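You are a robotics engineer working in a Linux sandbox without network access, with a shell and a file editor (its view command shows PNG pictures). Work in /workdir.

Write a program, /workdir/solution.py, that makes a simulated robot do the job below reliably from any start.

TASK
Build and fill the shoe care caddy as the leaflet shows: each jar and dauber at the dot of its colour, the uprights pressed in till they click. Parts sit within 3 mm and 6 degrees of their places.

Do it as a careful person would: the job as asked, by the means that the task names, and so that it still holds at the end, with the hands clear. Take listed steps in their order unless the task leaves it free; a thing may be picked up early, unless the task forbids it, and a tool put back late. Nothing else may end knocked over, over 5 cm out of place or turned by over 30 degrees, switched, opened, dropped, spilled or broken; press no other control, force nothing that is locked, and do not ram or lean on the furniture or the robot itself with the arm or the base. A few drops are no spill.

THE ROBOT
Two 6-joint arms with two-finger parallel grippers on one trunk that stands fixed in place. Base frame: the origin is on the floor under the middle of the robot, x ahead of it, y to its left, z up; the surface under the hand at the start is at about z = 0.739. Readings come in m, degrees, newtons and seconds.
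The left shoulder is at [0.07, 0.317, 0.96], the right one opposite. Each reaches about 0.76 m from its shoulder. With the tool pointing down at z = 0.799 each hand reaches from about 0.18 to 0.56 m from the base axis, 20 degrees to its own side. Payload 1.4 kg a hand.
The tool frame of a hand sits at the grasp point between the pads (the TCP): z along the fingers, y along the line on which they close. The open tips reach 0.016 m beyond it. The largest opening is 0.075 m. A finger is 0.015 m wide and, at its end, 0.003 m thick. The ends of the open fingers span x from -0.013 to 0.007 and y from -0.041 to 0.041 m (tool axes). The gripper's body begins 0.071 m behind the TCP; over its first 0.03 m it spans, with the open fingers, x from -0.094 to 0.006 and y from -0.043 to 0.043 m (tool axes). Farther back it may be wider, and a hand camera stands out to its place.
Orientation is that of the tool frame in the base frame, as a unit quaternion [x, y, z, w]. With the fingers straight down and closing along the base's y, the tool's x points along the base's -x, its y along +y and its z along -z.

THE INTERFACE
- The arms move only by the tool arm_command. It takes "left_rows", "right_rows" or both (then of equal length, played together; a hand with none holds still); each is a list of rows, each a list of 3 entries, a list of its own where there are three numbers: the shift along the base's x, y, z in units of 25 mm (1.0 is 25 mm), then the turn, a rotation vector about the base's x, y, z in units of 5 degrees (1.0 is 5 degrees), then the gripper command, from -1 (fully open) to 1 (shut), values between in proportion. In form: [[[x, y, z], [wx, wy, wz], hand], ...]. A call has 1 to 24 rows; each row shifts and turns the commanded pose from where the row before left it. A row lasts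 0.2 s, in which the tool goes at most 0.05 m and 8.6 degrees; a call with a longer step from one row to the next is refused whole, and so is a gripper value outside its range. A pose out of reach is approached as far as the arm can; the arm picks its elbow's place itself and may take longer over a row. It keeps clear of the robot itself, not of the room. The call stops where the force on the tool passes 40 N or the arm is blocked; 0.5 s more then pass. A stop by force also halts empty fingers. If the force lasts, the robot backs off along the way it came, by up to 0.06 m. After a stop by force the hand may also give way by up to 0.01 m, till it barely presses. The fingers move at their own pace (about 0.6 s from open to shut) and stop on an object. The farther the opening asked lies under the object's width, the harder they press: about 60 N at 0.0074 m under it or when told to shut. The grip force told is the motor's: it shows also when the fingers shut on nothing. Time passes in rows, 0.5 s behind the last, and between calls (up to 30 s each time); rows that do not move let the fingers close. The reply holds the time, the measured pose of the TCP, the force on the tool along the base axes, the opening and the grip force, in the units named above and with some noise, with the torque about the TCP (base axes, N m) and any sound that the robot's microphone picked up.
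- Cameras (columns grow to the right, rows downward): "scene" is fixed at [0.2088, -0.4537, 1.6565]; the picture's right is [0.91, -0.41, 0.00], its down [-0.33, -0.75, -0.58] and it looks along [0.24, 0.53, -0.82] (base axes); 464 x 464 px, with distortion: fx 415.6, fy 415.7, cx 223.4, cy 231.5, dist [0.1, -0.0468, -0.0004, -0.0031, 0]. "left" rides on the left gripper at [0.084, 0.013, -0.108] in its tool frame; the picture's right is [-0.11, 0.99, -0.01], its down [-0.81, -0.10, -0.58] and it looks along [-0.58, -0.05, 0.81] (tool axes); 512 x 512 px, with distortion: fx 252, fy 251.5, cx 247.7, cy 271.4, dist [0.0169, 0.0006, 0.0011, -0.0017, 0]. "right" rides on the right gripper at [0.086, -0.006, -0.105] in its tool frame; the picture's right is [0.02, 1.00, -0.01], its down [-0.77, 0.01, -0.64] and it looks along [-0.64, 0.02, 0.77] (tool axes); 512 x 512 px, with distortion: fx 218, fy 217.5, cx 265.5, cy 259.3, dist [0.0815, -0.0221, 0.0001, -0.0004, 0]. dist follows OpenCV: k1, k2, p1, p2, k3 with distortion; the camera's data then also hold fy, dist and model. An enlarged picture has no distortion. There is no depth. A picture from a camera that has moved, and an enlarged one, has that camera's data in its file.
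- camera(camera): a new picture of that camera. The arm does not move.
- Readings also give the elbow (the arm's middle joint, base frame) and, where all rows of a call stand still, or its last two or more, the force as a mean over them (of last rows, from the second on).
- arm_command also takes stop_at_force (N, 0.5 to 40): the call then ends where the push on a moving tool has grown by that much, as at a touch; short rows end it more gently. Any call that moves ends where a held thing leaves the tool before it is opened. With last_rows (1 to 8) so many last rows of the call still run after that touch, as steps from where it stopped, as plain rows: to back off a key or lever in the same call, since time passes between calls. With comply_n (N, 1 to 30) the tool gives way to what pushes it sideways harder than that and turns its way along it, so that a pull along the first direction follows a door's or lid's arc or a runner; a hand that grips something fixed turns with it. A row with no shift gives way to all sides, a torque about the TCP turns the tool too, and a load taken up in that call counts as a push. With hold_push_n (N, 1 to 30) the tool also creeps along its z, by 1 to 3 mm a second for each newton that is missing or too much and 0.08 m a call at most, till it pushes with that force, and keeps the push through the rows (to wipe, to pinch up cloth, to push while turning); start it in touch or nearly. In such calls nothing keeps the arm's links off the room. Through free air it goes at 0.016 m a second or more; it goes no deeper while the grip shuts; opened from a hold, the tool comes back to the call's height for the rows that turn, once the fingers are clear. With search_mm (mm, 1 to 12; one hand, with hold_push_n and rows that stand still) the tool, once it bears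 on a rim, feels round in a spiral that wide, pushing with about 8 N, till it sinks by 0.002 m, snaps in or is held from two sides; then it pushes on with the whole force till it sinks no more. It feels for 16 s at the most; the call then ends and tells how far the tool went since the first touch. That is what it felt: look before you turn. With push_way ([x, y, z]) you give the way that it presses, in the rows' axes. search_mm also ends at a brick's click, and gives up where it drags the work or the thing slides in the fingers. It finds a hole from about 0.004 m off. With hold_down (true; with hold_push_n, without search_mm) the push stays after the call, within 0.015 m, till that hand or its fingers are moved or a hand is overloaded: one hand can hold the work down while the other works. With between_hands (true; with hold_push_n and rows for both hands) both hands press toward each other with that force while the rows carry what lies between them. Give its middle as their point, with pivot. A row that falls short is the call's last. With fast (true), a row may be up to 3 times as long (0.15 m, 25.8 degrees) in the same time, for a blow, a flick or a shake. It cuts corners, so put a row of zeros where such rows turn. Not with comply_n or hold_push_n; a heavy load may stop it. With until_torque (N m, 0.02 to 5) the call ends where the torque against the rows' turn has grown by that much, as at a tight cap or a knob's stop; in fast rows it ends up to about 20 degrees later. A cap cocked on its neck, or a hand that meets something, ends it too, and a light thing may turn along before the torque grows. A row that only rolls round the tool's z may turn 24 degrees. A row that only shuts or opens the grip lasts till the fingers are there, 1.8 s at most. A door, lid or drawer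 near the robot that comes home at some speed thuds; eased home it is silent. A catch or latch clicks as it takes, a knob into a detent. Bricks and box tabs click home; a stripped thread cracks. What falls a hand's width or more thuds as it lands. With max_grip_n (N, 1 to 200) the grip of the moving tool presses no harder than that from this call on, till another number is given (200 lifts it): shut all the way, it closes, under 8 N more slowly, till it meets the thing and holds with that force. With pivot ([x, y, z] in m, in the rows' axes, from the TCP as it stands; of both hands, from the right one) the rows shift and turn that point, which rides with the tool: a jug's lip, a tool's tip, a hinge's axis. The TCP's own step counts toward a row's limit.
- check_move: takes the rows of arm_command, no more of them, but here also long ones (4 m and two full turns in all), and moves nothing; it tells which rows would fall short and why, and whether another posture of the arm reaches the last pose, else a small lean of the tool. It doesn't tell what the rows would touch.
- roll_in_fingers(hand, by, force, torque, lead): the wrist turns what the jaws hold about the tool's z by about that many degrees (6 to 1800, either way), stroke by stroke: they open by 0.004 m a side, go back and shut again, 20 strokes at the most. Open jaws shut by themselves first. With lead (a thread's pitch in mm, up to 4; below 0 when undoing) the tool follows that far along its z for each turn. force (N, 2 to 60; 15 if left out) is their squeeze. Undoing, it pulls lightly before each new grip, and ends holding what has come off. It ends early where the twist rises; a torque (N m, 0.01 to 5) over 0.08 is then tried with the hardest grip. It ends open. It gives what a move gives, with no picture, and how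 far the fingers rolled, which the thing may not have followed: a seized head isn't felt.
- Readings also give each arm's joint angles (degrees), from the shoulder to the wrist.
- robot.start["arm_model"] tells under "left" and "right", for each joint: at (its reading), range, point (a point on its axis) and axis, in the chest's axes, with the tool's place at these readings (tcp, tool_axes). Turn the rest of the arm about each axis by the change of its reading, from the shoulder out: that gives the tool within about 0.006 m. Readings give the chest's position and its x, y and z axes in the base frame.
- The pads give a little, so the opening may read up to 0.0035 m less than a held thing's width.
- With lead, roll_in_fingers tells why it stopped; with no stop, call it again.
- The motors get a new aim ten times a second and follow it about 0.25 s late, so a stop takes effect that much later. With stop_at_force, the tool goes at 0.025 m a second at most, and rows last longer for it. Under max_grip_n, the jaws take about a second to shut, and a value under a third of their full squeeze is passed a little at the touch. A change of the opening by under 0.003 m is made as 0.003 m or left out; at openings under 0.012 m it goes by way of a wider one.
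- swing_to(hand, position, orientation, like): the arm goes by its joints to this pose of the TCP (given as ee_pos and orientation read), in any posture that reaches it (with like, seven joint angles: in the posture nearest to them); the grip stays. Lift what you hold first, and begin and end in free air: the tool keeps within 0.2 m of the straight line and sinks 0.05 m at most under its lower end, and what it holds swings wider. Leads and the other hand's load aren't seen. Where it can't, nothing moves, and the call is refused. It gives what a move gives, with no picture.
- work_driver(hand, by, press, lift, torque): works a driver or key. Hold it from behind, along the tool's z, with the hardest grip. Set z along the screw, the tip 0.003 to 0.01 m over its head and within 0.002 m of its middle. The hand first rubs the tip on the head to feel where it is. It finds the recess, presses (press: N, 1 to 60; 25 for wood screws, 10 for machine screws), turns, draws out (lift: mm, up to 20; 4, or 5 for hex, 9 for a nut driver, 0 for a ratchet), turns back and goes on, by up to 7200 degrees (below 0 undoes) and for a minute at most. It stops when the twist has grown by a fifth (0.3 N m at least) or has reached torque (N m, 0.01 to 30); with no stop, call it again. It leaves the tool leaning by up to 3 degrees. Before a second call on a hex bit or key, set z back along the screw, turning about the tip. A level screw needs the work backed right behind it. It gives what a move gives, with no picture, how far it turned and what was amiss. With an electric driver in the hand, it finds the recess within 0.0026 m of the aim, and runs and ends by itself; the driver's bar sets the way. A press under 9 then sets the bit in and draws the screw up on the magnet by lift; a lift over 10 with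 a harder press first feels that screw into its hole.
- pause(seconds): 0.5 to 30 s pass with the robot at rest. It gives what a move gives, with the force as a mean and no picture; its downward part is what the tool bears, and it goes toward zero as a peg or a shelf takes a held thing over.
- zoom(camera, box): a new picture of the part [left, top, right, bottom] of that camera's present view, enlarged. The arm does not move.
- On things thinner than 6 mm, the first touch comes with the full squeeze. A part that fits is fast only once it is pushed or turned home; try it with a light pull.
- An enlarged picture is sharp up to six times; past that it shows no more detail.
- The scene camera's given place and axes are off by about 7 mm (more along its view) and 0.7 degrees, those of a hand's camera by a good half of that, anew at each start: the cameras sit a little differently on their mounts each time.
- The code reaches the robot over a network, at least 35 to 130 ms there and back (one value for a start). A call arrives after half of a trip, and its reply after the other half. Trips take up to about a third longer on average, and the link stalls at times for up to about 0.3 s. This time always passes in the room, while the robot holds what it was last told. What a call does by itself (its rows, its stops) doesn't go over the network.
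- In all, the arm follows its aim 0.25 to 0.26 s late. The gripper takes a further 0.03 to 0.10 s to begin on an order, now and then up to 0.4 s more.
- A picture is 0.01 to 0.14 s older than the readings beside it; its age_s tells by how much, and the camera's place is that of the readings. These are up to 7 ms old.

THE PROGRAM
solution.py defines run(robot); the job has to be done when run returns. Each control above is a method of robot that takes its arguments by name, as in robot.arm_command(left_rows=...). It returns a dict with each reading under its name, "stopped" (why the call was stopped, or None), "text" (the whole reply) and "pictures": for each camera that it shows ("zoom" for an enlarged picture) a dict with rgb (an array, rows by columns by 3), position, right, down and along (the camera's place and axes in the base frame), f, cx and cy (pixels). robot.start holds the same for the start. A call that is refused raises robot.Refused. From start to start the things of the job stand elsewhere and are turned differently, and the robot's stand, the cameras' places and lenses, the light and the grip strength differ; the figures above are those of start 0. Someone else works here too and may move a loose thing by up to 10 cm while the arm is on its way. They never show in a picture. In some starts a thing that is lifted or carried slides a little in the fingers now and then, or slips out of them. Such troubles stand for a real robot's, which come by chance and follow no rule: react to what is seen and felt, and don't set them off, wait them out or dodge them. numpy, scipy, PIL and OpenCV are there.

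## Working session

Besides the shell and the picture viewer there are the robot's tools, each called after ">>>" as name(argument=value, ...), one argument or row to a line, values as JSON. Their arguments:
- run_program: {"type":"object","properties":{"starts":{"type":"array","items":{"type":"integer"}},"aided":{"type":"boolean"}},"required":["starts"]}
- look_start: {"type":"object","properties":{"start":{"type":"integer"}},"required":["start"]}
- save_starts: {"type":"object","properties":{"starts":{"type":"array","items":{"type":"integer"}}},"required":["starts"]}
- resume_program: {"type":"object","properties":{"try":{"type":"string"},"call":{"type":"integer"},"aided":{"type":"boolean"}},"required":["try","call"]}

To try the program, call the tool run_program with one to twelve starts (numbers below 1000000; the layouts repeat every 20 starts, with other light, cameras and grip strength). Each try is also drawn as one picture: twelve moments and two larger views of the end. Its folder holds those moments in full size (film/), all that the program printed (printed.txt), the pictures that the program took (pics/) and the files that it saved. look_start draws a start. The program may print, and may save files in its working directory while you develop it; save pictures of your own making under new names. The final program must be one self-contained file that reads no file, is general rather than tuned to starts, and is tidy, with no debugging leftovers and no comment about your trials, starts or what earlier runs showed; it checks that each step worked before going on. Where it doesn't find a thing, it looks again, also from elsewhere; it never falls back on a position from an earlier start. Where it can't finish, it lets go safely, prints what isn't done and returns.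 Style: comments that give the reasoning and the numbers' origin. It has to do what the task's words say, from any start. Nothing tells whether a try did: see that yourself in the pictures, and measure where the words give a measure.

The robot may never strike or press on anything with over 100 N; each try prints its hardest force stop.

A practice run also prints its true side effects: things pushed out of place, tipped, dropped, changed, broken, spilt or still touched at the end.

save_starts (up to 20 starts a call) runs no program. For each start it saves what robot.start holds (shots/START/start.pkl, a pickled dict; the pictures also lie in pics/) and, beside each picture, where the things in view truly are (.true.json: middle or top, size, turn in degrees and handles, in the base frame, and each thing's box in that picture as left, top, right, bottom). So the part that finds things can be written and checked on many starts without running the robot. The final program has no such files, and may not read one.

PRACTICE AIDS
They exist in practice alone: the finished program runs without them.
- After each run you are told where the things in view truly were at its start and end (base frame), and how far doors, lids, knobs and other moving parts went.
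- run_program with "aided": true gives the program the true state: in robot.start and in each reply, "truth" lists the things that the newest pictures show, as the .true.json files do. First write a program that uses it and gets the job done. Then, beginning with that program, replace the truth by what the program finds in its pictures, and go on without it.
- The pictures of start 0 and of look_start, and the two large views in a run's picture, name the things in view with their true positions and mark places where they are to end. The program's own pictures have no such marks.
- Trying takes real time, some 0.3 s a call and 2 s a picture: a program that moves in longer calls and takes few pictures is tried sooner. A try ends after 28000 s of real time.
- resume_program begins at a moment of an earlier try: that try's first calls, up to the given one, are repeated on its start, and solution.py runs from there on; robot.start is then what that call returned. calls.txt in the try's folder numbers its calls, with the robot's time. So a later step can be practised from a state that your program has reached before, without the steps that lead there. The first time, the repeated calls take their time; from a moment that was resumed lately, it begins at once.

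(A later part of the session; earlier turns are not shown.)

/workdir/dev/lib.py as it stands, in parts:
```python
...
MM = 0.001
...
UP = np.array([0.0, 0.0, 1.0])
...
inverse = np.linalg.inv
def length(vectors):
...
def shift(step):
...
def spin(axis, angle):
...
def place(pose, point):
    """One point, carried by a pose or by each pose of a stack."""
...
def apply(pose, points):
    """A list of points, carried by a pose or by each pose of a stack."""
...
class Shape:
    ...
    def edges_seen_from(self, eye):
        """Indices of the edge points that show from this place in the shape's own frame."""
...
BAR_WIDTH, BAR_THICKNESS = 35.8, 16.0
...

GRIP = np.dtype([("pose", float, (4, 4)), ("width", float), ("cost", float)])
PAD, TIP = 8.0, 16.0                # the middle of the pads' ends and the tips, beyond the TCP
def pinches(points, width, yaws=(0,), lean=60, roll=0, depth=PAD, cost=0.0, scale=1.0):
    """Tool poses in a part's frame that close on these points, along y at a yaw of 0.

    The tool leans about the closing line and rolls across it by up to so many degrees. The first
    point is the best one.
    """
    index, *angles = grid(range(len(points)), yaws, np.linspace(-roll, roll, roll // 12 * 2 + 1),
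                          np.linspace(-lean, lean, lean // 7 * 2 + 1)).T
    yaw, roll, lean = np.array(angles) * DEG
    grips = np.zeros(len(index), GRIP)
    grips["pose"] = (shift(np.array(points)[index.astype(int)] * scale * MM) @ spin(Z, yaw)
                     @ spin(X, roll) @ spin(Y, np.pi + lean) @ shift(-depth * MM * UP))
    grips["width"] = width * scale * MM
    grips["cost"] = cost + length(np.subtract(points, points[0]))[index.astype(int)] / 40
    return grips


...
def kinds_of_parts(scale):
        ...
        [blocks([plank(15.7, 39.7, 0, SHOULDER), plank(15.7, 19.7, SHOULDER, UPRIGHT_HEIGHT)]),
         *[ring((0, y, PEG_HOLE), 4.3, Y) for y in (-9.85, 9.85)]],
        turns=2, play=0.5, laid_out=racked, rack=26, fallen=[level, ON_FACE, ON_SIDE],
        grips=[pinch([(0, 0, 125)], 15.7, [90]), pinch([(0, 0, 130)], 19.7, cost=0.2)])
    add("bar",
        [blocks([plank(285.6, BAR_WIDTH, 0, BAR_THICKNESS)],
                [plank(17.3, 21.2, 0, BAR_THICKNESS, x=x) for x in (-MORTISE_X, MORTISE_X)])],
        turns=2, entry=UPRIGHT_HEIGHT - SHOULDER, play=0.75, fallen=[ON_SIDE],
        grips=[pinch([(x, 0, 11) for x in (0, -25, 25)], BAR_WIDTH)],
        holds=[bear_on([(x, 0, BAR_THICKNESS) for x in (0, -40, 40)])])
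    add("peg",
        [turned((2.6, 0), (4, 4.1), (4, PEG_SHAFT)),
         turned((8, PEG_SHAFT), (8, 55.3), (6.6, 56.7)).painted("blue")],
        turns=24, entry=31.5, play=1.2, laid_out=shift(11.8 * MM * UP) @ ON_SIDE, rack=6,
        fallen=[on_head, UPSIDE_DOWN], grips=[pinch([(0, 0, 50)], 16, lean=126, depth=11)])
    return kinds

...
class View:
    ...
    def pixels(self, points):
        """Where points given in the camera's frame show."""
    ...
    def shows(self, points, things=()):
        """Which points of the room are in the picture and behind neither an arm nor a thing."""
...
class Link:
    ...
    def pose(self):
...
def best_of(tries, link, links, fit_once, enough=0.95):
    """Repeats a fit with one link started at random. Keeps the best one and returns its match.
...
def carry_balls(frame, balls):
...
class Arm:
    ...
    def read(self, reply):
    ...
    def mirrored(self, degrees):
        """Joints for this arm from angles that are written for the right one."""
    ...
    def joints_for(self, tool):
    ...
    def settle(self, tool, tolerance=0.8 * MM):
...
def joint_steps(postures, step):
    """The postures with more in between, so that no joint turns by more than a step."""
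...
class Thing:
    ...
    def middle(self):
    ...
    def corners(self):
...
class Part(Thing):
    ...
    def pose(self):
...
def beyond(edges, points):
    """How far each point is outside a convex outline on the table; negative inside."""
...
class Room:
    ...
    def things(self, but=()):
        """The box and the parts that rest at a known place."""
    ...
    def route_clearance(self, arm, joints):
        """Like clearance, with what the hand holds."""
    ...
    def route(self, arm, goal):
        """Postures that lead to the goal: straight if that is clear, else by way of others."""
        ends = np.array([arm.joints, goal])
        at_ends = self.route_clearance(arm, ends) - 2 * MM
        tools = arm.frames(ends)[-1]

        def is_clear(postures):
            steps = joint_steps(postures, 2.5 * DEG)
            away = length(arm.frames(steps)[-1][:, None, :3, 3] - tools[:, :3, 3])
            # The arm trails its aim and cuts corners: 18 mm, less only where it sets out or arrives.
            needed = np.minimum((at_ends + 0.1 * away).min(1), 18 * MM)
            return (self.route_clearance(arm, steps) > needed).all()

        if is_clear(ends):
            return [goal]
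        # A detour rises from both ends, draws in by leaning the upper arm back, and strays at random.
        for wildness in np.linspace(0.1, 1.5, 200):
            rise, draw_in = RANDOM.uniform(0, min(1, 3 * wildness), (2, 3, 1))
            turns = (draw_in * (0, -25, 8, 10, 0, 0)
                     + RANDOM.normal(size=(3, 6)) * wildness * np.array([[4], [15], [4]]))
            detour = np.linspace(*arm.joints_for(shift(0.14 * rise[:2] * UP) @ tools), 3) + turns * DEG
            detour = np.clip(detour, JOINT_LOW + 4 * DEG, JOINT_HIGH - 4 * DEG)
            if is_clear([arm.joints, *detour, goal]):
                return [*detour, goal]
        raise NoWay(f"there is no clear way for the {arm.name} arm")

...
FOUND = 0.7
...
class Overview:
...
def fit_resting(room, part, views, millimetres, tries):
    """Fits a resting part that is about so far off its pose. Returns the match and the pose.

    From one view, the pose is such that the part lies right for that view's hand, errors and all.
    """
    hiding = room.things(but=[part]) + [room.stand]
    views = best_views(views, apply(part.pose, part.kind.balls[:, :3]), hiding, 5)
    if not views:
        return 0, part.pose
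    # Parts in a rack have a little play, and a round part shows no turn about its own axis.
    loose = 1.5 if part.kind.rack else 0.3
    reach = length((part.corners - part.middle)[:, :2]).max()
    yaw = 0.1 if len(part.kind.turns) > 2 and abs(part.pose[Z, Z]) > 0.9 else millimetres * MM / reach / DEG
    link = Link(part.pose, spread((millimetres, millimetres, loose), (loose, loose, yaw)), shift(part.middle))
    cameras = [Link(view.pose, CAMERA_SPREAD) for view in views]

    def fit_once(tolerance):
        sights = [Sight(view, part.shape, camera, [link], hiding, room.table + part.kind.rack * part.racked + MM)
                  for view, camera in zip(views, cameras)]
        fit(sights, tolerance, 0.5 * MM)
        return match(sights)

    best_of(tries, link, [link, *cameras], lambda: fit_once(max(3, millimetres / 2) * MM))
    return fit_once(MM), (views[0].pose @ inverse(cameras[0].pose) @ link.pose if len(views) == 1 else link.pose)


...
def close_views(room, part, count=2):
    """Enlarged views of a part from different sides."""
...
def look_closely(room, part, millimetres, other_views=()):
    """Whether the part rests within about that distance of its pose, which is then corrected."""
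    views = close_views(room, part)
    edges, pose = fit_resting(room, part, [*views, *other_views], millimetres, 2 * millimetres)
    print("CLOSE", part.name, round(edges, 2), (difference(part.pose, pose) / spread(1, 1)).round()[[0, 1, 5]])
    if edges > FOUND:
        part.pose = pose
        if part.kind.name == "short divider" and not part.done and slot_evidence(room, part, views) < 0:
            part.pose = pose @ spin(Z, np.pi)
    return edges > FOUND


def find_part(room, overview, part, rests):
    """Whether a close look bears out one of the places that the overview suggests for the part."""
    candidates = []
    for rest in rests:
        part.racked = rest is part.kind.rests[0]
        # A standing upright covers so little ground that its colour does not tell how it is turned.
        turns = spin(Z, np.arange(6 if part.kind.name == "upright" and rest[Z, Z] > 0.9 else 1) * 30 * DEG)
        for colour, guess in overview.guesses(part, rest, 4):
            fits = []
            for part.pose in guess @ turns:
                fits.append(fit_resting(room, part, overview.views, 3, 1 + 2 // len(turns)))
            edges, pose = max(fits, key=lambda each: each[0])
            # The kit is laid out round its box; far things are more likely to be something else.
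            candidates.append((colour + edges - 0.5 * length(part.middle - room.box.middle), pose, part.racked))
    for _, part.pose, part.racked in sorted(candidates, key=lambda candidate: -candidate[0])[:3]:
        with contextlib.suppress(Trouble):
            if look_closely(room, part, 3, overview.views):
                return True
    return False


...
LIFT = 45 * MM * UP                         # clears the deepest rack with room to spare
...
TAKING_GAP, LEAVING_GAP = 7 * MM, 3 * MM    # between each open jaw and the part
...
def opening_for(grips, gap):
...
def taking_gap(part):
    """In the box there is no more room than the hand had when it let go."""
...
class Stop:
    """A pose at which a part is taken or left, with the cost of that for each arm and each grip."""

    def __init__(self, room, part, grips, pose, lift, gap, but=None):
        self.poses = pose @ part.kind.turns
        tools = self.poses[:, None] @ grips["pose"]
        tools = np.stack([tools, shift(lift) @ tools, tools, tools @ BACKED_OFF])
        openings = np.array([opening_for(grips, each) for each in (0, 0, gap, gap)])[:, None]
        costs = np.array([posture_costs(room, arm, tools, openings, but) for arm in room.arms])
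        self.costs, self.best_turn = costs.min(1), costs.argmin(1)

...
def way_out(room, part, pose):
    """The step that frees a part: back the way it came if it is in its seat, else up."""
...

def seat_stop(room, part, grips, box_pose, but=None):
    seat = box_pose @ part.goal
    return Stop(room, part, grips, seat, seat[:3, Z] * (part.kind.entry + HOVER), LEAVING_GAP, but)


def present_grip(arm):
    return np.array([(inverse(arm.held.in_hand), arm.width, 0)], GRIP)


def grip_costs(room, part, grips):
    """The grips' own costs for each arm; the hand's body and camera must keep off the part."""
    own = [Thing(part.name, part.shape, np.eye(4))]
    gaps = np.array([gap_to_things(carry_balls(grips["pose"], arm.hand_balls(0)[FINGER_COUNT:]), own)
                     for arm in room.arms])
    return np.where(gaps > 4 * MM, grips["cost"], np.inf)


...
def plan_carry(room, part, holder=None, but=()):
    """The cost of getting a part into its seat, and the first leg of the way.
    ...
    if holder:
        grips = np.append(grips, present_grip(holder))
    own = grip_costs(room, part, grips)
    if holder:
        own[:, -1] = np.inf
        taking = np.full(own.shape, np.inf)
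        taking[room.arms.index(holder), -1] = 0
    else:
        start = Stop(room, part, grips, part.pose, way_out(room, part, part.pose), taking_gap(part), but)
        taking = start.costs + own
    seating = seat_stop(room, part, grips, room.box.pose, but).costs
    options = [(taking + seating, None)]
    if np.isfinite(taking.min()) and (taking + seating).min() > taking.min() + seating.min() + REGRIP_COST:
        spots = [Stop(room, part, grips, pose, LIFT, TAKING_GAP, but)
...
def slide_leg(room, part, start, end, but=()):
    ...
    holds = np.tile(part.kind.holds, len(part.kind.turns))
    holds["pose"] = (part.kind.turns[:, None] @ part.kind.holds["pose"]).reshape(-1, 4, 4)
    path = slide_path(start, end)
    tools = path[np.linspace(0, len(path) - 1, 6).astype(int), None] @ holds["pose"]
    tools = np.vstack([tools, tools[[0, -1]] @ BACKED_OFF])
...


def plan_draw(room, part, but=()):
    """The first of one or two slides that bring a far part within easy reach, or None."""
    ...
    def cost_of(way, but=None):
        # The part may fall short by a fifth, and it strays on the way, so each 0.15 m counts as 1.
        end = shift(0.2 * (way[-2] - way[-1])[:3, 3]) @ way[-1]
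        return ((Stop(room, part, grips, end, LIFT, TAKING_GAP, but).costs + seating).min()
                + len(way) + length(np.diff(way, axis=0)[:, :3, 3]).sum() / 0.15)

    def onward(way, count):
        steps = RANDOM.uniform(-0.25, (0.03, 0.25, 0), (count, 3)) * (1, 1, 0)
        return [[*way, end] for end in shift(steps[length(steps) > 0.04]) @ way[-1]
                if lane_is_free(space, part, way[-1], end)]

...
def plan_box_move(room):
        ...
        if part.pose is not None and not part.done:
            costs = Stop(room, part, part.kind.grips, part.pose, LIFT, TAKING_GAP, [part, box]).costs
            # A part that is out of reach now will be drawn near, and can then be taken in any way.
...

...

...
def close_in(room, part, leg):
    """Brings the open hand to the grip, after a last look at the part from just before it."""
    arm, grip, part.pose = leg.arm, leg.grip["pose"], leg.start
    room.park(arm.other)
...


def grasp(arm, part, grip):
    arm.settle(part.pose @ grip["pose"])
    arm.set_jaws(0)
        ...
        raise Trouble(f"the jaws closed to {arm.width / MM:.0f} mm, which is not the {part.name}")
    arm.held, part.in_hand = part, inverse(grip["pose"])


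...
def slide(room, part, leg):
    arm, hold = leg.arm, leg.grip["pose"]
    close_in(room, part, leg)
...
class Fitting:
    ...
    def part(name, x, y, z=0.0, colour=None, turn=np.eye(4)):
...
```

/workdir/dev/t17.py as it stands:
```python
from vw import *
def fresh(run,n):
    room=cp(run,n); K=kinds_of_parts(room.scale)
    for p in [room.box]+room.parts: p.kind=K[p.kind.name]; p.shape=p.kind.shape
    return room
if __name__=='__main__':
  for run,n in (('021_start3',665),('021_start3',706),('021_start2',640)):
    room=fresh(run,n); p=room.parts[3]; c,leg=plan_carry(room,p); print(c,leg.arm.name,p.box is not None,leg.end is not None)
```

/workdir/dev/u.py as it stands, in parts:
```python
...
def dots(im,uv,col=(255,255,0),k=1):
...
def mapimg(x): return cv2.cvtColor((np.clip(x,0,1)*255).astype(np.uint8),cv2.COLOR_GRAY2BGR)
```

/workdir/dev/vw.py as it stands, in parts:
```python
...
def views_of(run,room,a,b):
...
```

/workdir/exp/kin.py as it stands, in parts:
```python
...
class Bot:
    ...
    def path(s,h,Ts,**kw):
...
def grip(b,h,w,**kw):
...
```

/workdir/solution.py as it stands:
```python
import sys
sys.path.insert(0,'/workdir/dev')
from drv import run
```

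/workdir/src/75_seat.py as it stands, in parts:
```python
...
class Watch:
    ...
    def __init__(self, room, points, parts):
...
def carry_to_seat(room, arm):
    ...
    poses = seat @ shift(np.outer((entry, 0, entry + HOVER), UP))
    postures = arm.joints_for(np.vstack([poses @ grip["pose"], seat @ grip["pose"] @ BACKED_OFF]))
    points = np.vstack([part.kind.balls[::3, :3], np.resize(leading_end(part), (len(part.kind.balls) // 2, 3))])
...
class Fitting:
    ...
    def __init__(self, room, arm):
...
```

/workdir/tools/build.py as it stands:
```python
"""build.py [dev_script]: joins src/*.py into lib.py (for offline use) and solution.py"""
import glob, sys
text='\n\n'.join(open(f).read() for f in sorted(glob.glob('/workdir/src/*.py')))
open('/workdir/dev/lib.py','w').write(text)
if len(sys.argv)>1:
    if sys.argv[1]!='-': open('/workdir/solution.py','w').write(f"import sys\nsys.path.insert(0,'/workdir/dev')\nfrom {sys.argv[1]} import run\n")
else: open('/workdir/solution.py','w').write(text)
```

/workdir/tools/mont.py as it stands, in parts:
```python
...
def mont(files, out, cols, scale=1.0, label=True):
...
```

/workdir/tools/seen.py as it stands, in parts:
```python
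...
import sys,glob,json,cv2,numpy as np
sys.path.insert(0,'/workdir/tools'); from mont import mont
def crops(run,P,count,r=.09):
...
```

```bash
cd /workdir && N=1300 tools/L 024
```

```text
024_start4 ...............{BOX 298 19.8 [ 9.5 10.]} ..|254di R0.9 |333di R1.0 |407di R1.0 |490br R1.8 |547ja L2.3 |612ja L2.1 {Trouble: there is no clear way for the left arm.} |643ja L2.1 |708ja L5.9 .|733ja L2.1 {Trouble: there is no clear way for the left arm.} |762ja L2.1 |831da L1.0 |883da L1.1 |957da L1.2 |1017up L1.2 |1095up L1.8 |1181ba Linf {Trouble: there is no way to bring the bar to its place.} .|1215ba Linf {Trouble: there is no way to bring the bar to its place.} .|1251ba Linf {Trouble: there is no way to bring the bar to its place.} ..|1300ba Linf {Trouble: there is no way to bring the bar to its place.} ...|1356ba Linf {Trouble: there is no way to bring the bar to its place.} ..|1407ba Linf {Trouble: there is no way to bring the bar to its place.} ..|1453ba Linf {Trouble: there is no way to bring the bar to its place.} ..|1503ba Linf {Trouble: there is no way to bring the bar to its place.} {Not done: bar, peg, peg.}
lo0.7 br0.9 sh0.4 up0.6 sh1.3 up1.0 ja1.4 da0.7 ja1.7 da1.4 ja1.2 da0.5
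024_start5 ...............{BOX 886 12.8 [7.3 7.3]} .|221di R1.0 |305di R1.2 |362di R1.2 |420br R3.6 |487ja L2.1 |549ja L3.4 |610ja L1.9 |672da L1.0 |731da L1.0 |786da L1.1 |858up L0.9 |936up L0.8 |1017ba Linf .|1037ba R5.4 |1093pe R4.7 |1143pe R5.0 (SEATED 0.89 [ 0.1 -0.7 -1.9 -2.7 -1.3 -0.] True) {The caddy is built and filled.}
lo0.6 br1.0 ba0.6 sh0.6 up0.8 pe1.5 sh0.5 up0.7 pe2.4!t34,y-5 ja1.1 da0.8 ja1.3 da0.8 ja0.9 da0.6
024_start6 ...............{BOX 387 9.3 [7.9 8.]} |188di R0.9 |263di R1.1 |326di R1.1 |403br R1.5 (SEATED 0.75 [-0.5 1.7 0.5 0.4 0.2 1.2] True) |483ja L4.1 |566ja L2.3 |649ja L2.5 |728da L1.0 |801da L0.9 |867da L1.1 |928up L0.9 |1001up L2.6 |1087ba Linf .|1108ba R7.5 |1199pe R2.1 |1254pe R2.2 (SEATED 0.94 [ 0.9 -0.5 -1.6 -0.6 -2.4 -0.] True) {The caddy is built and filled.}
lo0.5 br1.4 ba0.5 sh0.3 up1.5 pe1.6 sh0.7 up0.9 pe1.2 ja2.6 da0.9 ja1.2 da1.4 ja0.6 da1.6
024_start7 ..............(pe55) (pe50) .{BOX 387 11.4 [7.5 7.8]} (LAST LOOK 0.13 [ 3.-1.6 -0.4 -0.1 0.-0.1]) {box is not where it was.} (bo13) (bo49) (bo56) (bo39) {box is not to be found.} (bo15) ....|306di R0.9 |364di R1.2 |417di R1.2 |487br R2.3 (SEATED 0.71 [-2.5 -0.8 0.5 1.1 0.2 0.2] True) {brush does not sit in its place.} ...|600br L3.1 |683ja L1.4 |758ja L3.3 |822ja L1.9 |877da L1.1 |925da L0.9 |993da L1.1 |1051up L1.3 |1119up L1.5 |1202ba R6.0 .|1219ba R2.7 |1282pe Linf {Trouble: there is no way to bring the peg to its place.} ...|1327pe Linf {Trouble: there is no way to bring the peg to its place.} ..|1371pe Linf {Trouble: there is no way to bring the peg to its place.} ..|1420pe Linf {Trouble: there is no way to bring the peg to its place.} ...|1475pe Linf {Trouble: there is no way to bring the peg to its place.} ....|1536pe Linf {Trouble: there is no way to bring the peg to its place.}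 ..|1588pe Linf {Trouble: there is no way to bring the peg to its place.} ...|1642pe Linf {Trouble: there is no way to bring the peg to its place.} {Not done: peg, peg.}
lo1.2 br0.8 ba1.3 sh1.5 up1.1 sh1.5 up1.2 ja1.0 da0.9 ja1.0 da0.4 ja0.3 da0.8
```

```bash
cd /workdir/dev && cat t8.py | head -30; cat > t18.py <<'E'
from t17 import *
def plan(room):
    im=mapimg(1-room.clutter/.12); im[~room.bare&(room.clutter==0)]=(200,200,255)
    im[beyond(room.walls,CELL_PLACES)>0]//=2
    for t in room.things()+[room.stand]: cv2.polylines(im,[cv2.convexHull(np.rint((t.corners[:,1::-1]-MAP_ORIGIN[::-1])/CELL).astype(np.int32))],True,(0,0,255))
    return np.ascontiguousarray(im[::-1,::-1][:420,100:750])
if __name__=='__main__':
  ims=[]
  for run,n,i in (('024_start4',1181,12),('024_start7',1282,13)):
    room=fresh(run,n); p=room.parts[i]; g=p.kind.grips; print(p.name,p.middle,p.pose[:3,2])
    for but in (None,[p]):
        print(Stop(room,p,g,p.pose,LIFT,TAKING_GAP,but).costs.min(1),seat_stop(room,p,g,room.box.pose,but).costs.min(1))
    ims.append(plan(room))
  mont(ims,'/workdir/tmp/a.png',2)
E
python t18.py
```

```text
from syn import *
def real(d):
    room,views,T=load(d); G=gauge(room,T)
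    for v in views: v.labels=None
    learn_table_colour(room,views); room.parts=list_parts(room,views); assign(room,T,G); ov=Overview(room,views); find_walls(room,ov); map_clutter(room,ov)
    return room
def plot(room,extra=()):
    im=mapimg(1-room.clutter/.1)
    for th,P,c in [(t,t.pose,(0,0,255)) for t in room.things()]+list(extra):
        r,k=cells_at(apply(P,th.shape.points)); im[r,k]=c
    return im[::-1,::-1].copy()
if __name__=='__main__':
  ims=[]
  for d in RUNS:
    room=real(d); t0=time.time(); print(d[-7:],[p.colour[:2] for p in room.parts if p.colour],end=' ')
    legs=plan_box_move(room); ex=[(room.box,l.end,c) for l,c in zip(legs[::-1],[(0,160,0),(255,150,0)])]+[(room.box,room.box.pose,(0,0,255))]
    if legs: room.box.pose=legs[-1].end
    print('  ',room.box.pose[:2,3],round(heading(room.box.pose)/DEG),'%.0fs'%(time.time()-t0),end=' '); P={p:p.pose for p in room.parts}
    for p in room.parts:
        c,l=plan_carry(room,p); print(p.kind.name[:2]+l.arm.name[0].upper()+'%.1f'%c+'t'*(l.end is not None),end='')
        if c>4 and len(p.kind.holds):
            l=plan_draw(room,p); print('D' if l else 'noD',end='')
            if l: ex.append((p,l.end,(255,0,255)))
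        print(end=' ')
        p.pose=room.box.pose@p.goal; p.done=True
    for p in P: p.pose=P[p]
    print('%.0fs'%(time.time()-t0)); ims.append(plot(room,ex))
  mont(ims,'../tmp/a.png',3,.7)
bar [0.71 0.12 0.74] [-0.  0.  1.]
[inf inf] [0.73 0.31]
[inf inf] [0.93 0.4 ]
peg [ 0.63 -0.37  0.75] [-0.89  0.45 -0.01]
[ inf 0.48] [0.29 0.28]
[inf inf] [1.22 1.47]
```

View /workdir/tmp/a.png

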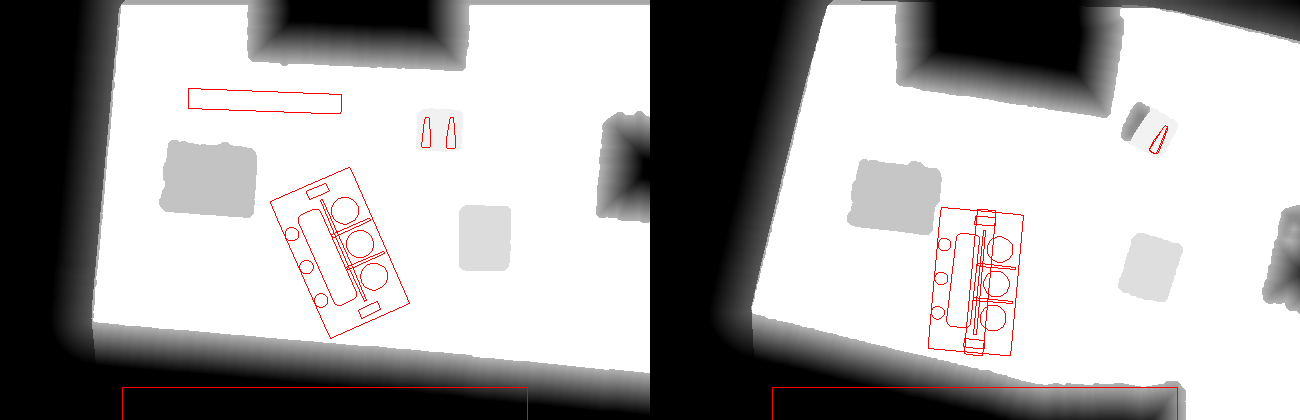

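```bash
cd /workdir/dev && python t15.py 024_start7 | tr ' ' '\n' | grep pe | paste -sd' '; grep -n 'CLOSE peg' ../runs/024_start7/log.txt | sed 's/  */ /g' | head -12 | paste -sd' '; cat > t20.py <<'E'
from t18 import *
run='024_start7'
for n in (306,1282,1642):
    room=fresh(run,n); print([(p.middle,p.pose[:3,2],p.racked) for p in room.parts[13:]])
V=[v for v in views_of(run,room,100,230) if not v.wide and v.shows(room.parts[13].middle[None])[0] and v.focal>500]
ims=[]
for v in V[:4]:
    im=bgr(v,.7)
    for p in room.parts[13:]: dots(im,v.pixels(apply(inverse(v.pose)@p.pose,p.shape.points[p.shape.edges_seen_from(place(inverse(p.pose),v.pose[:3,3]))])),k=.7)
    ims.append(im)
mont(ims,'../tmp/a.png',4)
E
python t20.py
```

```text
pepe57+90/58+51 pepe56+60/57+44
14:CLOSE peg 0.98 [1. 2. 0.] 15:CLOSE peg 0.55 [-0. -0. 0.] 16:CLOSE peg 0.5 [ 5. -6. 18.] 17:CLOSE peg 0.91 [0. 4. 4.] 99:CLOSE peg 1.0 [ 0. -1. 1.] 276:CLOSE peg 1.0 [-0. 1. 2.] 281:CLOSE peg 1.0 [-0. -0. 1.] 292:CLOSE peg 0.99 [-1. -1. -1.] 299:CLOSE peg 1.0 [1. 2. 0.]
[(array([ 0.63, -0.37,  0.75]), array([-0.88,  0.47, -0.01]), True), (array([ 0.63, -0.37,  0.75]), array([-0.89,  0.45, -0.  ]), True)]
[(array([ 0.63, -0.37,  0.75]), array([-0.89,  0.45, -0.01]), True), (array([ 0.63, -0.37,  0.75]), array([-0.88,  0.47, -0.  ]), True)]
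[(array([ 0.63, -0.37,  0.75]), array([-0.89,  0.46, -0.02]), True), (array([ 0.63, -0.37,  0.75]), array([-0.89,  0.46, -0.01]), True)]
```

View /workdir/tmp/a.png

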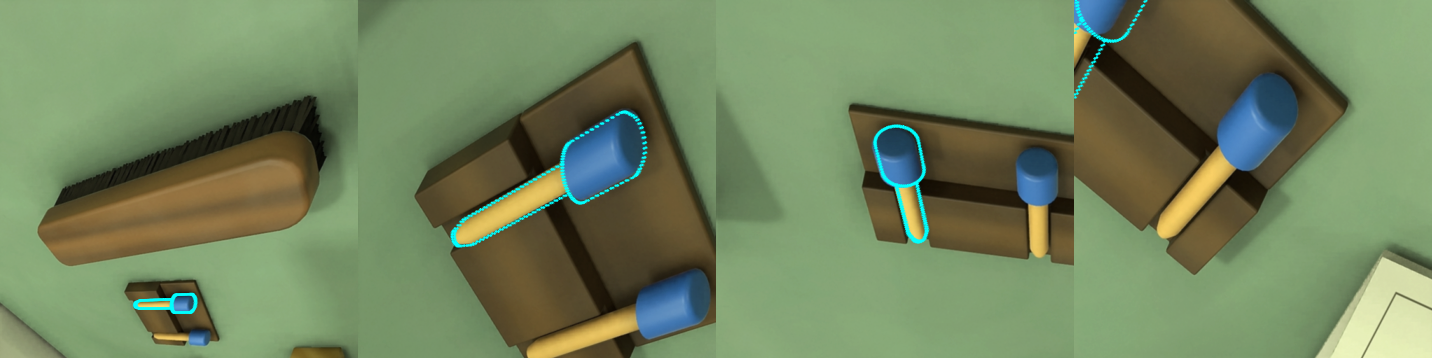

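```bash
cd /workdir/dev && cat > t20.py <<'E'
from t17 import *
for n,i in ((612,5),(733,6)):
    room=fresh('024_start4',n); p=room.parts[i]; c,leg=plan_carry(room,p); a=leg.arm; print(p.name,c,a.name,a.joints/DEG,a.other.joints/DEG)
    a.other.joints=a.other.mirrored(PARKED); a.opening=opening_for(leg.grip,TAKING_GAP); goal=a.joints_for(leg.start@leg.grip['pose']@BACKED_OFF); print(goal/DEG)
    print((room.route_clearance(a,joint_steps([a.joints,goal],5*DEG))*1000).round())
    for i in range(3):
        t=time.time()
        try: print(len(room.route(a,goal)),round(time.time()-t,2),end='; ')
        except NoWay: print('no',end='; ')
E
python t20.py; cd ..; tools/L 024_start4 612 645 | cut -c1-80; cd dev; python mv.py 024_start4 608 616
```

```text
brown jar 2.126583552043895 left [-55.9  37.5   0.6  31.1  15.  -36.9] [ -5.6  50.2  -8.   75.3  37.1 101.4]
[  7.3   55.11 -27.27  36.63  -4.48   0.95]
[ 25.  25.  24.  24.  23.  23.  22.  12. -13. -10. -19. -22. -19.  16.]
4 0.12; 4 0.25; no; red jar 2.0854288448430833 left [  1.6  53.5 -47.2  70.5  26.  -99.4] [  9.6 -12.1  13.1  76.9   0.4  -0.3]
[  7.36  58.01 -35.62  49.85  -3.42   1.51]
[32. 34. 32. 35. 35. 32. 29. 26. 23. 21. 19. 17. 14. 11.  9.  7.  6.  7.  8. 10. 13. 16.]
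4 0.43; no; 4 0.23; CHECKPOINT 612 brown jar cpu 170
PLAN 2.1 left False
Trouble: there is no clear way for the left arm.
CHECKPOINT 643 brown jar cpu 180
PLAN 2.1 left False
LAST LOOK 0.94 [-1.4 -2.9 2.7 0.1 0.1 -0.1]
GRASP 51.6 53.5
024_start4
609 l 1 q -54 45 -2 26 14 -35 lead 0 0 0 0 0 0 F2  arms 69 -25 -46 stand 75 3 tcp 350 -96 792
610 l 6 q -55 37 0 31 14 -36 lead 0 0 0 1 0 0 F2  arms 105 -25 -34 stand 59 -1 tcp 332 -90 833
614 r 27 q 9 -12 13 76 0 0 lead 1 0 0 0 0 0 F2  arms 62 -59 11 stand 123 -1 tcp 274 -269 1031
616 l 29 q -54 -12 11 67 26 95 lead 0 0 0 0 0 0 F1  arms 235 11 9 stand 97 9 tcp 317 109 1110
```

```bash
cd /workdir && python - <<'E'
import sys; sys.path.insert(0,'/workdir/tools'); from ed import *
sub('50','def is_clear(postures):','def is_clear(postures, caution=1.0):')
sub('50','steps) > needed).all()','steps) > needed - (1 - caution) * np.abs(needed)).all()')
sub('50','for wildness in np.linspace(0.1, 1.5, 200):','for caution, wildness in itertools.product((1, 0.6), np.linspace(0.1, 1.5, 200)):')
sub('50','if is_clear([arm.joints, *detour, goal]):','if is_clear([arm.joints, *detour, goal], caution):')
sub('25','''GRIP = np.dtype([("pose", float, (4, 4)), ("width", float), ("cost", float)])''','''# Shut jaws square what they hold, so a hand that comes in rolled has another pose on it afterwards.
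GRIP = np.dtype([("taking", float, (4, 4)), ("holding", float, (4, 4)), ("width", float), ("cost", float)])''')
cut('25','''    grips["pose"] = (shift(np.array(points)''','''    grips["width"] =''','''    for stage, angle in (("taking", roll), ("holding", 0)):
        grips[stage] = (shift(np.array(points)[index.astype(int)] * scale * MM) @ spin(Z, yaw)
                        @ spin(X, angle) @ spin(Y, np.pi + lean) @ shift(-depth * MM * UP))
''')
sub('25','''grips=[pinch([(x, 0, 11) for x in (0, -25, 25)], BAR_WIDTH)],''','''grips=[pinch([(x, 0, 11) for x in (0, -25, 25)], BAR_WIDTH),
               pinch([(x, 0, 15.5) for x in (0, -25, 25)], BAR_WIDTH, roll=14, cost=2)],''')
sub('65','''def __init__(self, room, part, grips, pose, lift, gap, but=None):''','''def __init__(self, room, part, grips, pose, lift, gap, but=None, stage="holding"):''')
sub('65','''tools = self.poses[:, None] @ grips["pose"]''','''tools = self.poses[:, None] @ grips[stage]''')
sub('65','''def seat_stop(''','''def taking_stop(room, part, pose, but=None):
    return Stop(room, part, part.kind.grips, pose, way_out(room, part, pose), taking_gap(part), but, "taking")


def seat_stop(''')
sub('65','''[(inverse(arm.held.in_hand), arm.width, 0)]''','''[(*[inverse(arm.held.in_hand)] * 2, arm.width, 0)]''')
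sub('65','''carry_balls(grips["pose"]''','''carry_balls(grips["taking"]''')
sub('65','''Stop(room, part, grips, part.pose, way_out(room, part, part.pose), taking_gap(part), but)
        taking''','''taking_stop(room, part, part.pose, but)
        taking''')
sub('65','''    holds["pose"] = (part.kind.turns[:, None] @ part.kind.holds["pose"])''','''    holds["taking"] = (part.kind.turns[:, None] @ part.kind.holds["taking"])''')
sub('65','''None] @ holds["pose"]''','''None] @ holds["taking"]''')
sub('65','''Stop(room, part, part.kind.grips, part.pose, LIFT, TAKING_GAP, [part, box])''','''taking_stop(room, part, part.pose, [part, box])''')
cut('65','''        # The part may fall short by a fifth''','''    def onward(way''','''        # The part may fall short by a fifth, and it strays on the way, so each 0.15 m counts as 1.
        there, short = [(taking_stop(room, part, end, but).costs + seating).min()
                        for end in (way[-1], shift(0.2 * (way[-2] - way[-1])[:3, 3]) @ way[-1])]
        return np.clip(short, there, there + 4) + len(way) + length(np.diff(way, axis=0)[:, :3, 3]).sum() / 0.15

''')
sub('65','length(steps) > 0.04]','length(steps) > 0.025]')
sub('70','leg.arm, leg.grip["pose"], leg.start','leg.arm, leg.grip["taking"], leg.start')
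sub('70','arm.settle(part.pose @ grip["pose"])','arm.settle(part.pose @ grip["taking"])')
sub('70','inverse(grip["pose"])','inverse(grip["holding"])')
sub('70','arm, hold = leg.arm, leg.grip["pose"]','arm, hold = leg.arm, leg.grip["taking"]')
s=open('/workdir/src/75_seat.py').read().replace('grip["pose"]','grip["holding"]'); open('/workdir/src/75_seat.py','w').write(s)
# finding
cut('60','''        # A standing upright covers so little''','''        for colour, guess in''','''        # Colour does not tell how a standing upright is turned, nor which way round the box is.
        unclear = {"upright": range(0, 180, 30), "box": (0, 180)} if rest[Z, Z] > 0.9 else {}
        turns = spin(Z, np.radians(unclear.get(part.kind.name, [0])))
''')
cut('60','''    views = close_views(room, part)
    edges, pose''','''    print("CLOSE"''','''    views = close_views(room, part)
    for reach in (millimetres, 2 * millimetres + 3):
        edges, pose = fit_resting(room, part, [*views, *other_views], reach, min(3 * reach, 60))
        if edges > FOUND:
            break
''')
sub('60','''    best_of(tries, link, [link, *cameras], lambda: fit_once(max(3, millimetres / 2) * MM))
''','''    best_of(tries, link, [link, *cameras], lambda: fit_once(np.clip(millimetres / 2, 3, 10) * MM), 0.85)
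    if any(length(place(link.pose, part.shape.middle) - thing.middle) < 6 * MM for thing in hiding
           if thing is not room.box):
        return 0, part.pose         # that is another part, which is known already
''')
E
python tools/build.py drv && cd dev && python t20.py | grep ';' | cut -c1-40 && cat > t21.py <<'E'
from t17 import *
room=fresh('024_start4',1181); p=room.parts[12]
for i in range(3):
    t=time.time(); c,l=plan_carry(room,p); print(c,l.arm.name,l.grip['cost']); d=plan_draw(room,p); print(d and (d.end[:3,3],d.arm.name),time.time()-t)
    if not d: break
    p.pose=d.end
for x in (.65,.63,.61):
    print([round(taking_stop(room,p,shift((x-p.pose[0,3],y-p.pose[1,3],0))@p.pose,b).costs.min(),1) for y in(.1,.2,.3) for b in (None,[p])])
E
python t21.py
```

```text
inf left 0.0
(array([0.73, 0.03, 0.73]), 'left') 3.1151766777038574
inf left 0.0
(array([ 0.63, -0.01,  0.73]), 'right') 1.6138505935668945
13.60052906509792 right 2.625
None 8.600305318832397
[np.float64(inf), np.float64(inf), np.float64(inf), np.float64(inf), np.float64(inf), np.float64(inf)]
[np.float64(1.5), np.float64(inf), np.float64(0.6), np.float64(2.8), np.float64(0.5), np.float64(2.6)]
[np.float64(0.5), np.float64(2.8), np.float64(0.3), np.float64(2.5), np.float64(0.3), np.float64(2.4)]Traceback (most recent call last):
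  File "/workdir/dev/t20.py", line 4, in <module>
    a.other.joints=a.other.mirrored(PARKED); a.opening=opening_for(leg.grip,TAKING_GAP); goal=a.joints_for(leg.start@leg.grip['pose']@BACKED_OFF); print(goal/DEG)
                                                                                                                     ~~~~~~~~^^^^^^^^
ValueError: no field of name pose
```

```bash
cd /workdir && grep -n '"pose"' src/*.py; python tools/build.py drv; python -m pyflakes dev/lib.py 2>&1 | head -3
```

```text
python3.13: No module named pyflakes
```

>>> run_program(
  starts=[8,9,10,11,12,13],
  aided=true,
)

```text
start 8: the program ran to its end; ended at 1902 s after 1553 calls; force stops 2, the hardest at 44 N; side effects: none; picture: runs/025_start8/film.png
truly, at the start (base frame, m): caddy box middle [0.484, 0.103, 0.751], turned -89.0 degrees; long divider middle [0.519, -0.183, 0.752], turned -63.0 degrees; short divider middle [0.447, -0.219, 0.752], turned -153.0 degrees; short divider middle [0.483, -0.201, 0.752], turned -153.0 degrees; shine brush middle [0.617, -0.339, 0.756], turned 4.0 degrees; handle bar middle [0.631, 0.229, 0.741], turned -99.0 degrees; black cream jar middle [0.571, 0.481, 0.756], turned -18.0 degrees; black cream dauber middle [0.31, 0.265, 0.787], turned 59.0 degrees; brown cream jar middle [0.334, 0.491, 0.756], turned 153.0 degrees; brown cream dauber middle [0.295, 0.318, 0.787], turned -42.0 degrees; red cream jar middle [0.454, 0.402, 0.756], turned -43.0 degrees; red cream dauber middle [0.28, 0.371, 0.787], turned 17.0 degrees; peg middle [0.667, -0.111, 0.745], turned -69.0 degrees; peg middle [0.687, -0.161, 0.745], turned -69.0 degrees; upright middle [0.345, 0.379, 0.813], turned 106.0 degrees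; upright middle [0.37, 0.292, 0.813], turned 106.0 degrees
truly, at the end (base frame, m): caddy box middle [0.388, 0.08, 0.751], turned -87.0 degrees; long divider middle [0.38, 0.079, 0.755], turned 93.0 degrees; short divider middle [0.352, 0.045, 0.755], turned -88.0 degrees; short divider middle [0.349, 0.112, 0.755], turned -87.0 degrees; shine brush middle [0.415, 0.081, 0.764], turned 93.0 degrees; handle bar middle [0.38, 0.081, 0.865], turned 93.0 degrees; black cream jar middle [0.342, 0.146, 0.764], turned -75.0 degrees; black cream dauber middle [0.453, 0.151, 0.79], turned 47.0 degrees; brown cream jar middle [0.347, 0.079, 0.764], turned -86.0 degrees; brown cream dauber middle [0.456, 0.083, 0.79], turned -71.0 degrees; red cream jar middle [0.351, 0.012, 0.764], turned -101.0 degrees; red cream dauber middle [0.459, 0.016, 0.79], turned 124.0 degrees; peg middle [0.368, 0.201, 0.877], turned -82.0 degrees; peg middle [0.38, -0.042, 0.877], turned -87.0 degrees; upright middle [0.386, -0.041, 0.816], turned 93.0 degrees; upright middle [0.375, 0.201, 0.816], turned 92.0 degrees

start 9: the program ran to its end; ended at 1797 s after 950 calls; force stops 0; side effects: none; picture: runs/025_start9/film.png
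truly, at the start (base frame, m): caddy box middle [0.448, -0.066, 0.753], turned 64.0 degrees; long divider middle [0.391, -0.319, 0.749], turned -80.0 degrees; short divider middle [0.291, -0.336, 0.754], turned -170.0 degrees; short divider middle [0.331, -0.329, 0.754], turned -170.0 degrees; shine brush middle [0.409, -0.479, 0.757], turned 0.0 degrees; handle bar middle [0.638, -0.042, 0.742], turned -112.0 degrees; black cream jar middle [0.732, 0.191, 0.757], turned -19.0 degrees; black cream dauber middle [0.467, 0.155, 0.789], turned 165.0 degrees; brown cream jar middle [0.546, 0.349, 0.757], turned 71.0 degrees; brown cream dauber middle [0.497, 0.203, 0.789], turned -105.0 degrees; red cream jar middle [0.368, 0.306, 0.757], turned 70.0 degrees; red cream dauber middle [0.527, 0.25, 0.789], turned 151.0 degrees; peg middle [0.539, -0.35, 0.747], turned -137.0 degrees; peg middle [0.502, -0.386, 0.747], turned -137.0 degrees; upright middle [0.577, 0.206, 0.816], turned 58.0 degrees; upright middle [0.528, 0.129, 0.816], turned 58.0 degrees
truly, at the end (base frame, m): caddy box middle [0.37, -0.041, 0.753], turned 28.0 degrees; long divider middle [0.374, -0.048, 0.757], turned 28.0 degrees; short divider middle [0.358, -0.09, 0.757], turned 28.0 degrees; short divider middle [0.418, -0.059, 0.757], turned 28.0 degrees; shine brush middle [0.358, -0.019, 0.765], turned 28.0 degrees; handle bar middle [0.638, -0.042, 0.742], turned -112.0 degrees; black cream jar middle [0.795, 0.177, 0.757], turned 20.0 degrees; black cream dauber middle [0.467, 0.155, 0.789], turned 165.0 degrees; brown cream jar middle [0.546, 0.349, 0.757], turned 71.0 degrees; brown cream dauber middle [0.497, 0.203, 0.789], turned -105.0 degrees; red cream jar middle [0.368, 0.306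, 0.757], turned 70.0 degrees; red cream dauber middle [0.527, 0.25, 0.789], turned 151.0 degrees; peg middle [0.539, -0.35, 0.747], turned -137.0 degrees; peg middle [0.502, -0.386, 0.747], turned -137.0 degrees; upright middle [0.577, 0.206, 0.816], turned 58.0 degrees; upright middle [0.528, 0.129, 0.816], turned 58.0 degrees

start 10: the program ran to its end; ended at 1626 s after 1363 calls; force stops 0; side effects: none; picture: runs/025_start10/film.png
truly, at the start (base frame, m): caddy box middle [0.427, 0.061, 0.756], turned 86.0 degrees; long divider middle [0.416, -0.226, 0.757], turned -79.0 degrees; short divider middle [0.332, -0.242, 0.757], turned -169.0 degrees; short divider middle [0.374, -0.234, 0.757], turned -169.0 degrees; shine brush middle [0.414, -0.382, 0.76], turned -5.0 degrees; handle bar middle [0.606, 0.124, 0.745], turned -83.0 degrees; black cream jar middle [0.611, 0.367, 0.76], turned 39.0 degrees; black cream dauber middle [0.385, 0.376, 0.794], turned -18.0 degrees; brown cream jar middle [0.317, 0.336, 0.76], turned 179.0 degrees; brown cream dauber middle [0.378, 0.259, 0.794], turned 134.0 degrees; red cream jar middle [0.723, 0.429, 0.76], turned 39.0 degrees; red cream dauber middle [0.382, 0.318, 0.794], turned -47.0 degrees; peg middle [0.569, -0.167, 0.749], turned -113.0 degrees; peg middle [0.55, -0.212, 0.749], turned -113.0 degrees; upright middle [0.453, 0.361, 0.821], turned 87.0 degrees; upright middle [0.448, 0.266, 0.821], turned 87.0 degrees
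truly, at the end (base frame, m): caddy box middle [0.356, -0.006, 0.756], turned 29.0 degrees; long divider middle [0.36, -0.014, 0.76], turned -151.0 degrees; short divider middle [0.407, -0.024, 0.76], turned 29.0 degrees; short divider middle [0.344, -0.058, 0.76], turned 29.0 degrees; shine brush middle [0.344, 0.016, 0.769], turned 29.0 degrees; handle bar middle [0.36, -0.013, 0.876], turned 29.0 degrees; black cream jar middle [0.314, -0.08, 0.769], turned -37.0 degrees; black cream dauber middle [0.259, 0.023, 0.797], turned -80.0 degrees; brown cream jar middle [0.377, -0.045, 0.769], turned -32.0 degrees; brown cream dauber middle [0.321, 0.057, 0.797], turned -78.0 degrees; red cream jar middle [0.44, -0.011, 0.769], turned -67.0 degrees; red cream dauber middle [0.385, 0.091, 0.797], turned -93.0 degrees; peg middle [0.25, -0.081, 0.889], turned 28.0 degrees; peg middle [0.475, 0.043, 0.89], turned 27.0 degrees; upright middle [0.248, -0.075, 0.824], turned 29.0 degrees; upright middle [0.472, 0.048, 0.826], turned 29.0 degrees

start 11: the program ran to its end; ended at 1776 s after 1441 calls; force stops 0; side effects: none; picture: runs/025_start11/film.png
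truly, at the start (base frame, m): caddy box middle [0.415, 0.005, 0.755], turned -122.0 degrees; long divider middle [0.525, -0.354, 0.756], turned -113.0 degrees; short divider middle [0.456, -0.314, 0.756], turned 157.0 degrees; short divider middle [0.492, -0.33, 0.756], turned 157.0 degrees; shine brush middle [0.318, -0.387, 0.759], turned -78.0 degrees; handle bar middle [0.661, 0.064, 0.745], turned -97.0 degrees; black cream jar middle [0.42, 0.396, 0.759], turned -175.0 degrees; black cream dauber middle [0.499, 0.309, 0.79], turned -74.0 degrees; brown cream jar middle [0.705, 0.373, 0.759], turned 134.0 degrees; brown cream dauber middle [0.503, 0.2, 0.79], turned 165.0 degrees; red cream jar middle [0.712, 0.248, 0.759], turned -95.0 degrees; red cream dauber middle [0.501, 0.254, 0.79], turned -13.0 degrees; peg middle [0.619, -0.27, 0.749], turned -72.0 degrees; peg middle [0.635, -0.321, 0.749], turned -72.0 degrees; upright middle [0.564, 0.302, 0.816], turned -90.0 degrees; upright middle [0.567, 0.212, 0.816], turned 92.0 degrees
truly, at the end (base frame, m): caddy box middle [0.399, 0.026, 0.755], turned -131.0 degrees; long divider middle [0.393, 0.032, 0.759], turned -131.0 degrees; short divider middle [0.393, 0.076, 0.759], turned -131.0 degrees; short divider middle [0.349, 0.026, 0.759], turned -130.0 degrees; shine brush middle [0.418, 0.01, 0.767], turned 49.0 degrees; handle bar middle [0.393, 0.032, 0.867], turned -131.0 degrees; black cream jar middle [0.412, 0.105, 0.767], turned 128.0 degrees; black cream dauber middle [0.493, 0.033, 0.793], turned -101.0 degrees; brown cream jar middle [0.369, 0.055, 0.767], turned 93.0 degrees; brown cream dauber middle [0.45, -0.018, 0.793], turned 124.0 degrees; red cream jar middle [0.323, 0.003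, 0.767], turned -39.0 degrees; red cream dauber middle [0.406, -0.068, 0.793], turned -25.0 degrees; peg middle [0.468, 0.126, 0.88], turned -129.0 degrees; peg middle [0.31, -0.055, 0.88], turned -130.0 degrees; upright middle [0.472, 0.122, 0.819], turned -131.0 degrees; upright middle [0.314, -0.059, 0.819], turned 49.0 degrees

start 12: the program ran to its end; ended at 1173 s after 661 calls; force stops 0; side effects: none; picture: runs/025_start12/film.png
truly, at the start (base frame, m): caddy box middle [0.457, -0.274, 0.755], turned -134.0 degrees; long divider middle [0.259, -0.445, 0.756], turned -127.0 degrees; short divider middle [0.186, -0.4, 0.756], turned 143.0 degrees; short divider middle [0.22, -0.426, 0.756], turned 143.0 degrees; shine brush middle [0.197, -0.588, 0.76], turned -17.0 degrees; handle bar middle [0.256, -0.149, 0.745], turned 59.0 degrees; black cream jar middle [0.527, 0.206, 0.76], turned 47.0 degrees; black cream dauber middle [0.426, 0.167, 0.794], turned 1.0 degrees; brown cream jar middle [0.724, -0.167, 0.76], turned 73.0 degrees; brown cream dauber middle [0.397, 0.115, 0.794], turned 99.0 degrees; red cream jar middle [0.749, 0.071, 0.76], turned -175.0 degrees; red cream dauber middle [0.368, 0.063, 0.794], turned 132.0 degrees; peg middle [0.37, -0.471, 0.748], turned -119.0 degrees; peg middle [0.345, -0.515, 0.748], turned -119.0 degrees; upright middle [0.482, 0.123, 0.822], turned -121.0 degrees; upright middle [0.435, 0.039, 0.822], turned 61.0 degrees
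truly, at the end (base frame, m): caddy box middle [0.457, -0.274, 0.755], turned -134.0 degrees; long divider middle [0.451, -0.268, 0.76], turned 46.0 degrees; short divider middle [0.185, -0.4, 0.756], turned 143.0 degrees; short divider middle [0.454, -0.22, 0.76], turned -134.0 degrees; shine brush middle [0.197, -0.588, 0.76], turned -17.0 degrees; handle bar middle [0.256, -0.149, 0.745], turned 59.0 degrees; black cream jar middle [0.527, 0.206, 0.76], turned 47.0 degrees; black cream dauber middle [0.426, 0.167, 0.794], turned 1.0 degrees; brown cream jar middle [0.724, -0.167, 0.76], turned 73.0 degrees; brown cream dauber middle [0.397, 0.115, 0.794], turned 99.0 degrees; red cream jar middle [0.749, 0.071, 0.76], turned -175.0 degrees; red cream dauber middle [0.368, 0.063, 0.794], turned 132.0 degrees; peg middle [0.37, -0.471, 0.748], turned -119.0 degrees; peg middle [0.345, -0.515, 0.748], turned -119.0 degrees; upright middle [0.482, 0.123, 0.822], turned -121.0 degrees; upright middle [0.435, 0.039, 0.822], turned 61.0 degrees

start 13: the program ran to its end; ended at 1508 s after 1240 calls; force stops 0; side effects: none; picture: runs/025_start13/film.png
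truly, at the start (base frame, m): caddy box middle [0.465, -0.01, 0.75], turned -142.0 degrees; long divider middle [0.541, -0.221, 0.751], turned -94.0 degrees; short divider middle [0.466, -0.216, 0.751], turned 176.0 degrees; short divider middle [0.504, -0.219, 0.751], turned 176.0 degrees; shine brush middle [0.389, -0.342, 0.754], turned -140.0 degrees; handle bar middle [0.685, 0.062, 0.741], turned 100.0 degrees; black cream jar middle [0.471, 0.414, 0.754], turned 107.0 degrees; black cream dauber middle [0.504, 0.19, 0.784], turned -98.0 degrees; brown cream jar middle [0.29, 0.316, 0.754], turned -19.0 degrees; brown cream dauber middle [0.486, 0.238, 0.784], turned -97.0 degrees; red cream jar middle [0.647, 0.252, 0.754], turned -79.0 degrees; red cream dauber middle [0.467, 0.286, 0.784], turned -133.0 degrees; peg middle [0.637, -0.226, 0.745], turned -130.0 degrees; peg middle [0.604, -0.265, 0.745], turned -130.0 degrees; upright middle [0.527, 0.299, 0.808], turned 111.0 degrees; upright middle [0.557, 0.22, 0.808], turned 111.0 degrees
truly, at the end (base frame, m): caddy box middle [0.367, 0.022, 0.75], turned 8.0 degrees; long divider middle [0.368, 0.014, 0.754], turned -172.0 degrees; short divider middle [0.341, -0.017, 0.754], turned 8.0 degrees; short divider middle [0.403, -0.008, 0.754], turned 8.0 degrees; shine brush middle [0.363, 0.045, 0.762], turned -172.0 degrees; handle bar middle [0.368, 0.014, 0.856], turned -172.0 degrees; black cream jar middle [0.311, -0.024, 0.762], turned -19.0 degrees; black cream dauber middle [0.296, 0.075, 0.787], turned 48.0 degrees; brown cream jar middle [0.373, -0.015, 0.762], turned -116.0 degrees; brown cream dauber middle [0.358, 0.084, 0.787], turned 62.0 degrees; red cream jar middle [0.434,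 -0.008, 0.762], turned -71.0 degrees; red cream dauber middle [0.42, 0.093, 0.787], turned 39.0 degrees; peg middle [0.481, 0.025, 0.868], turned 6.0 degrees; peg middle [0.257, -0.008, 0.868], turned 8.0 degrees; upright middle [0.48, 0.03, 0.811], turned 8.0 degrees; upright middle [0.256, -0.001, 0.811], turned 8.0 degrees
```

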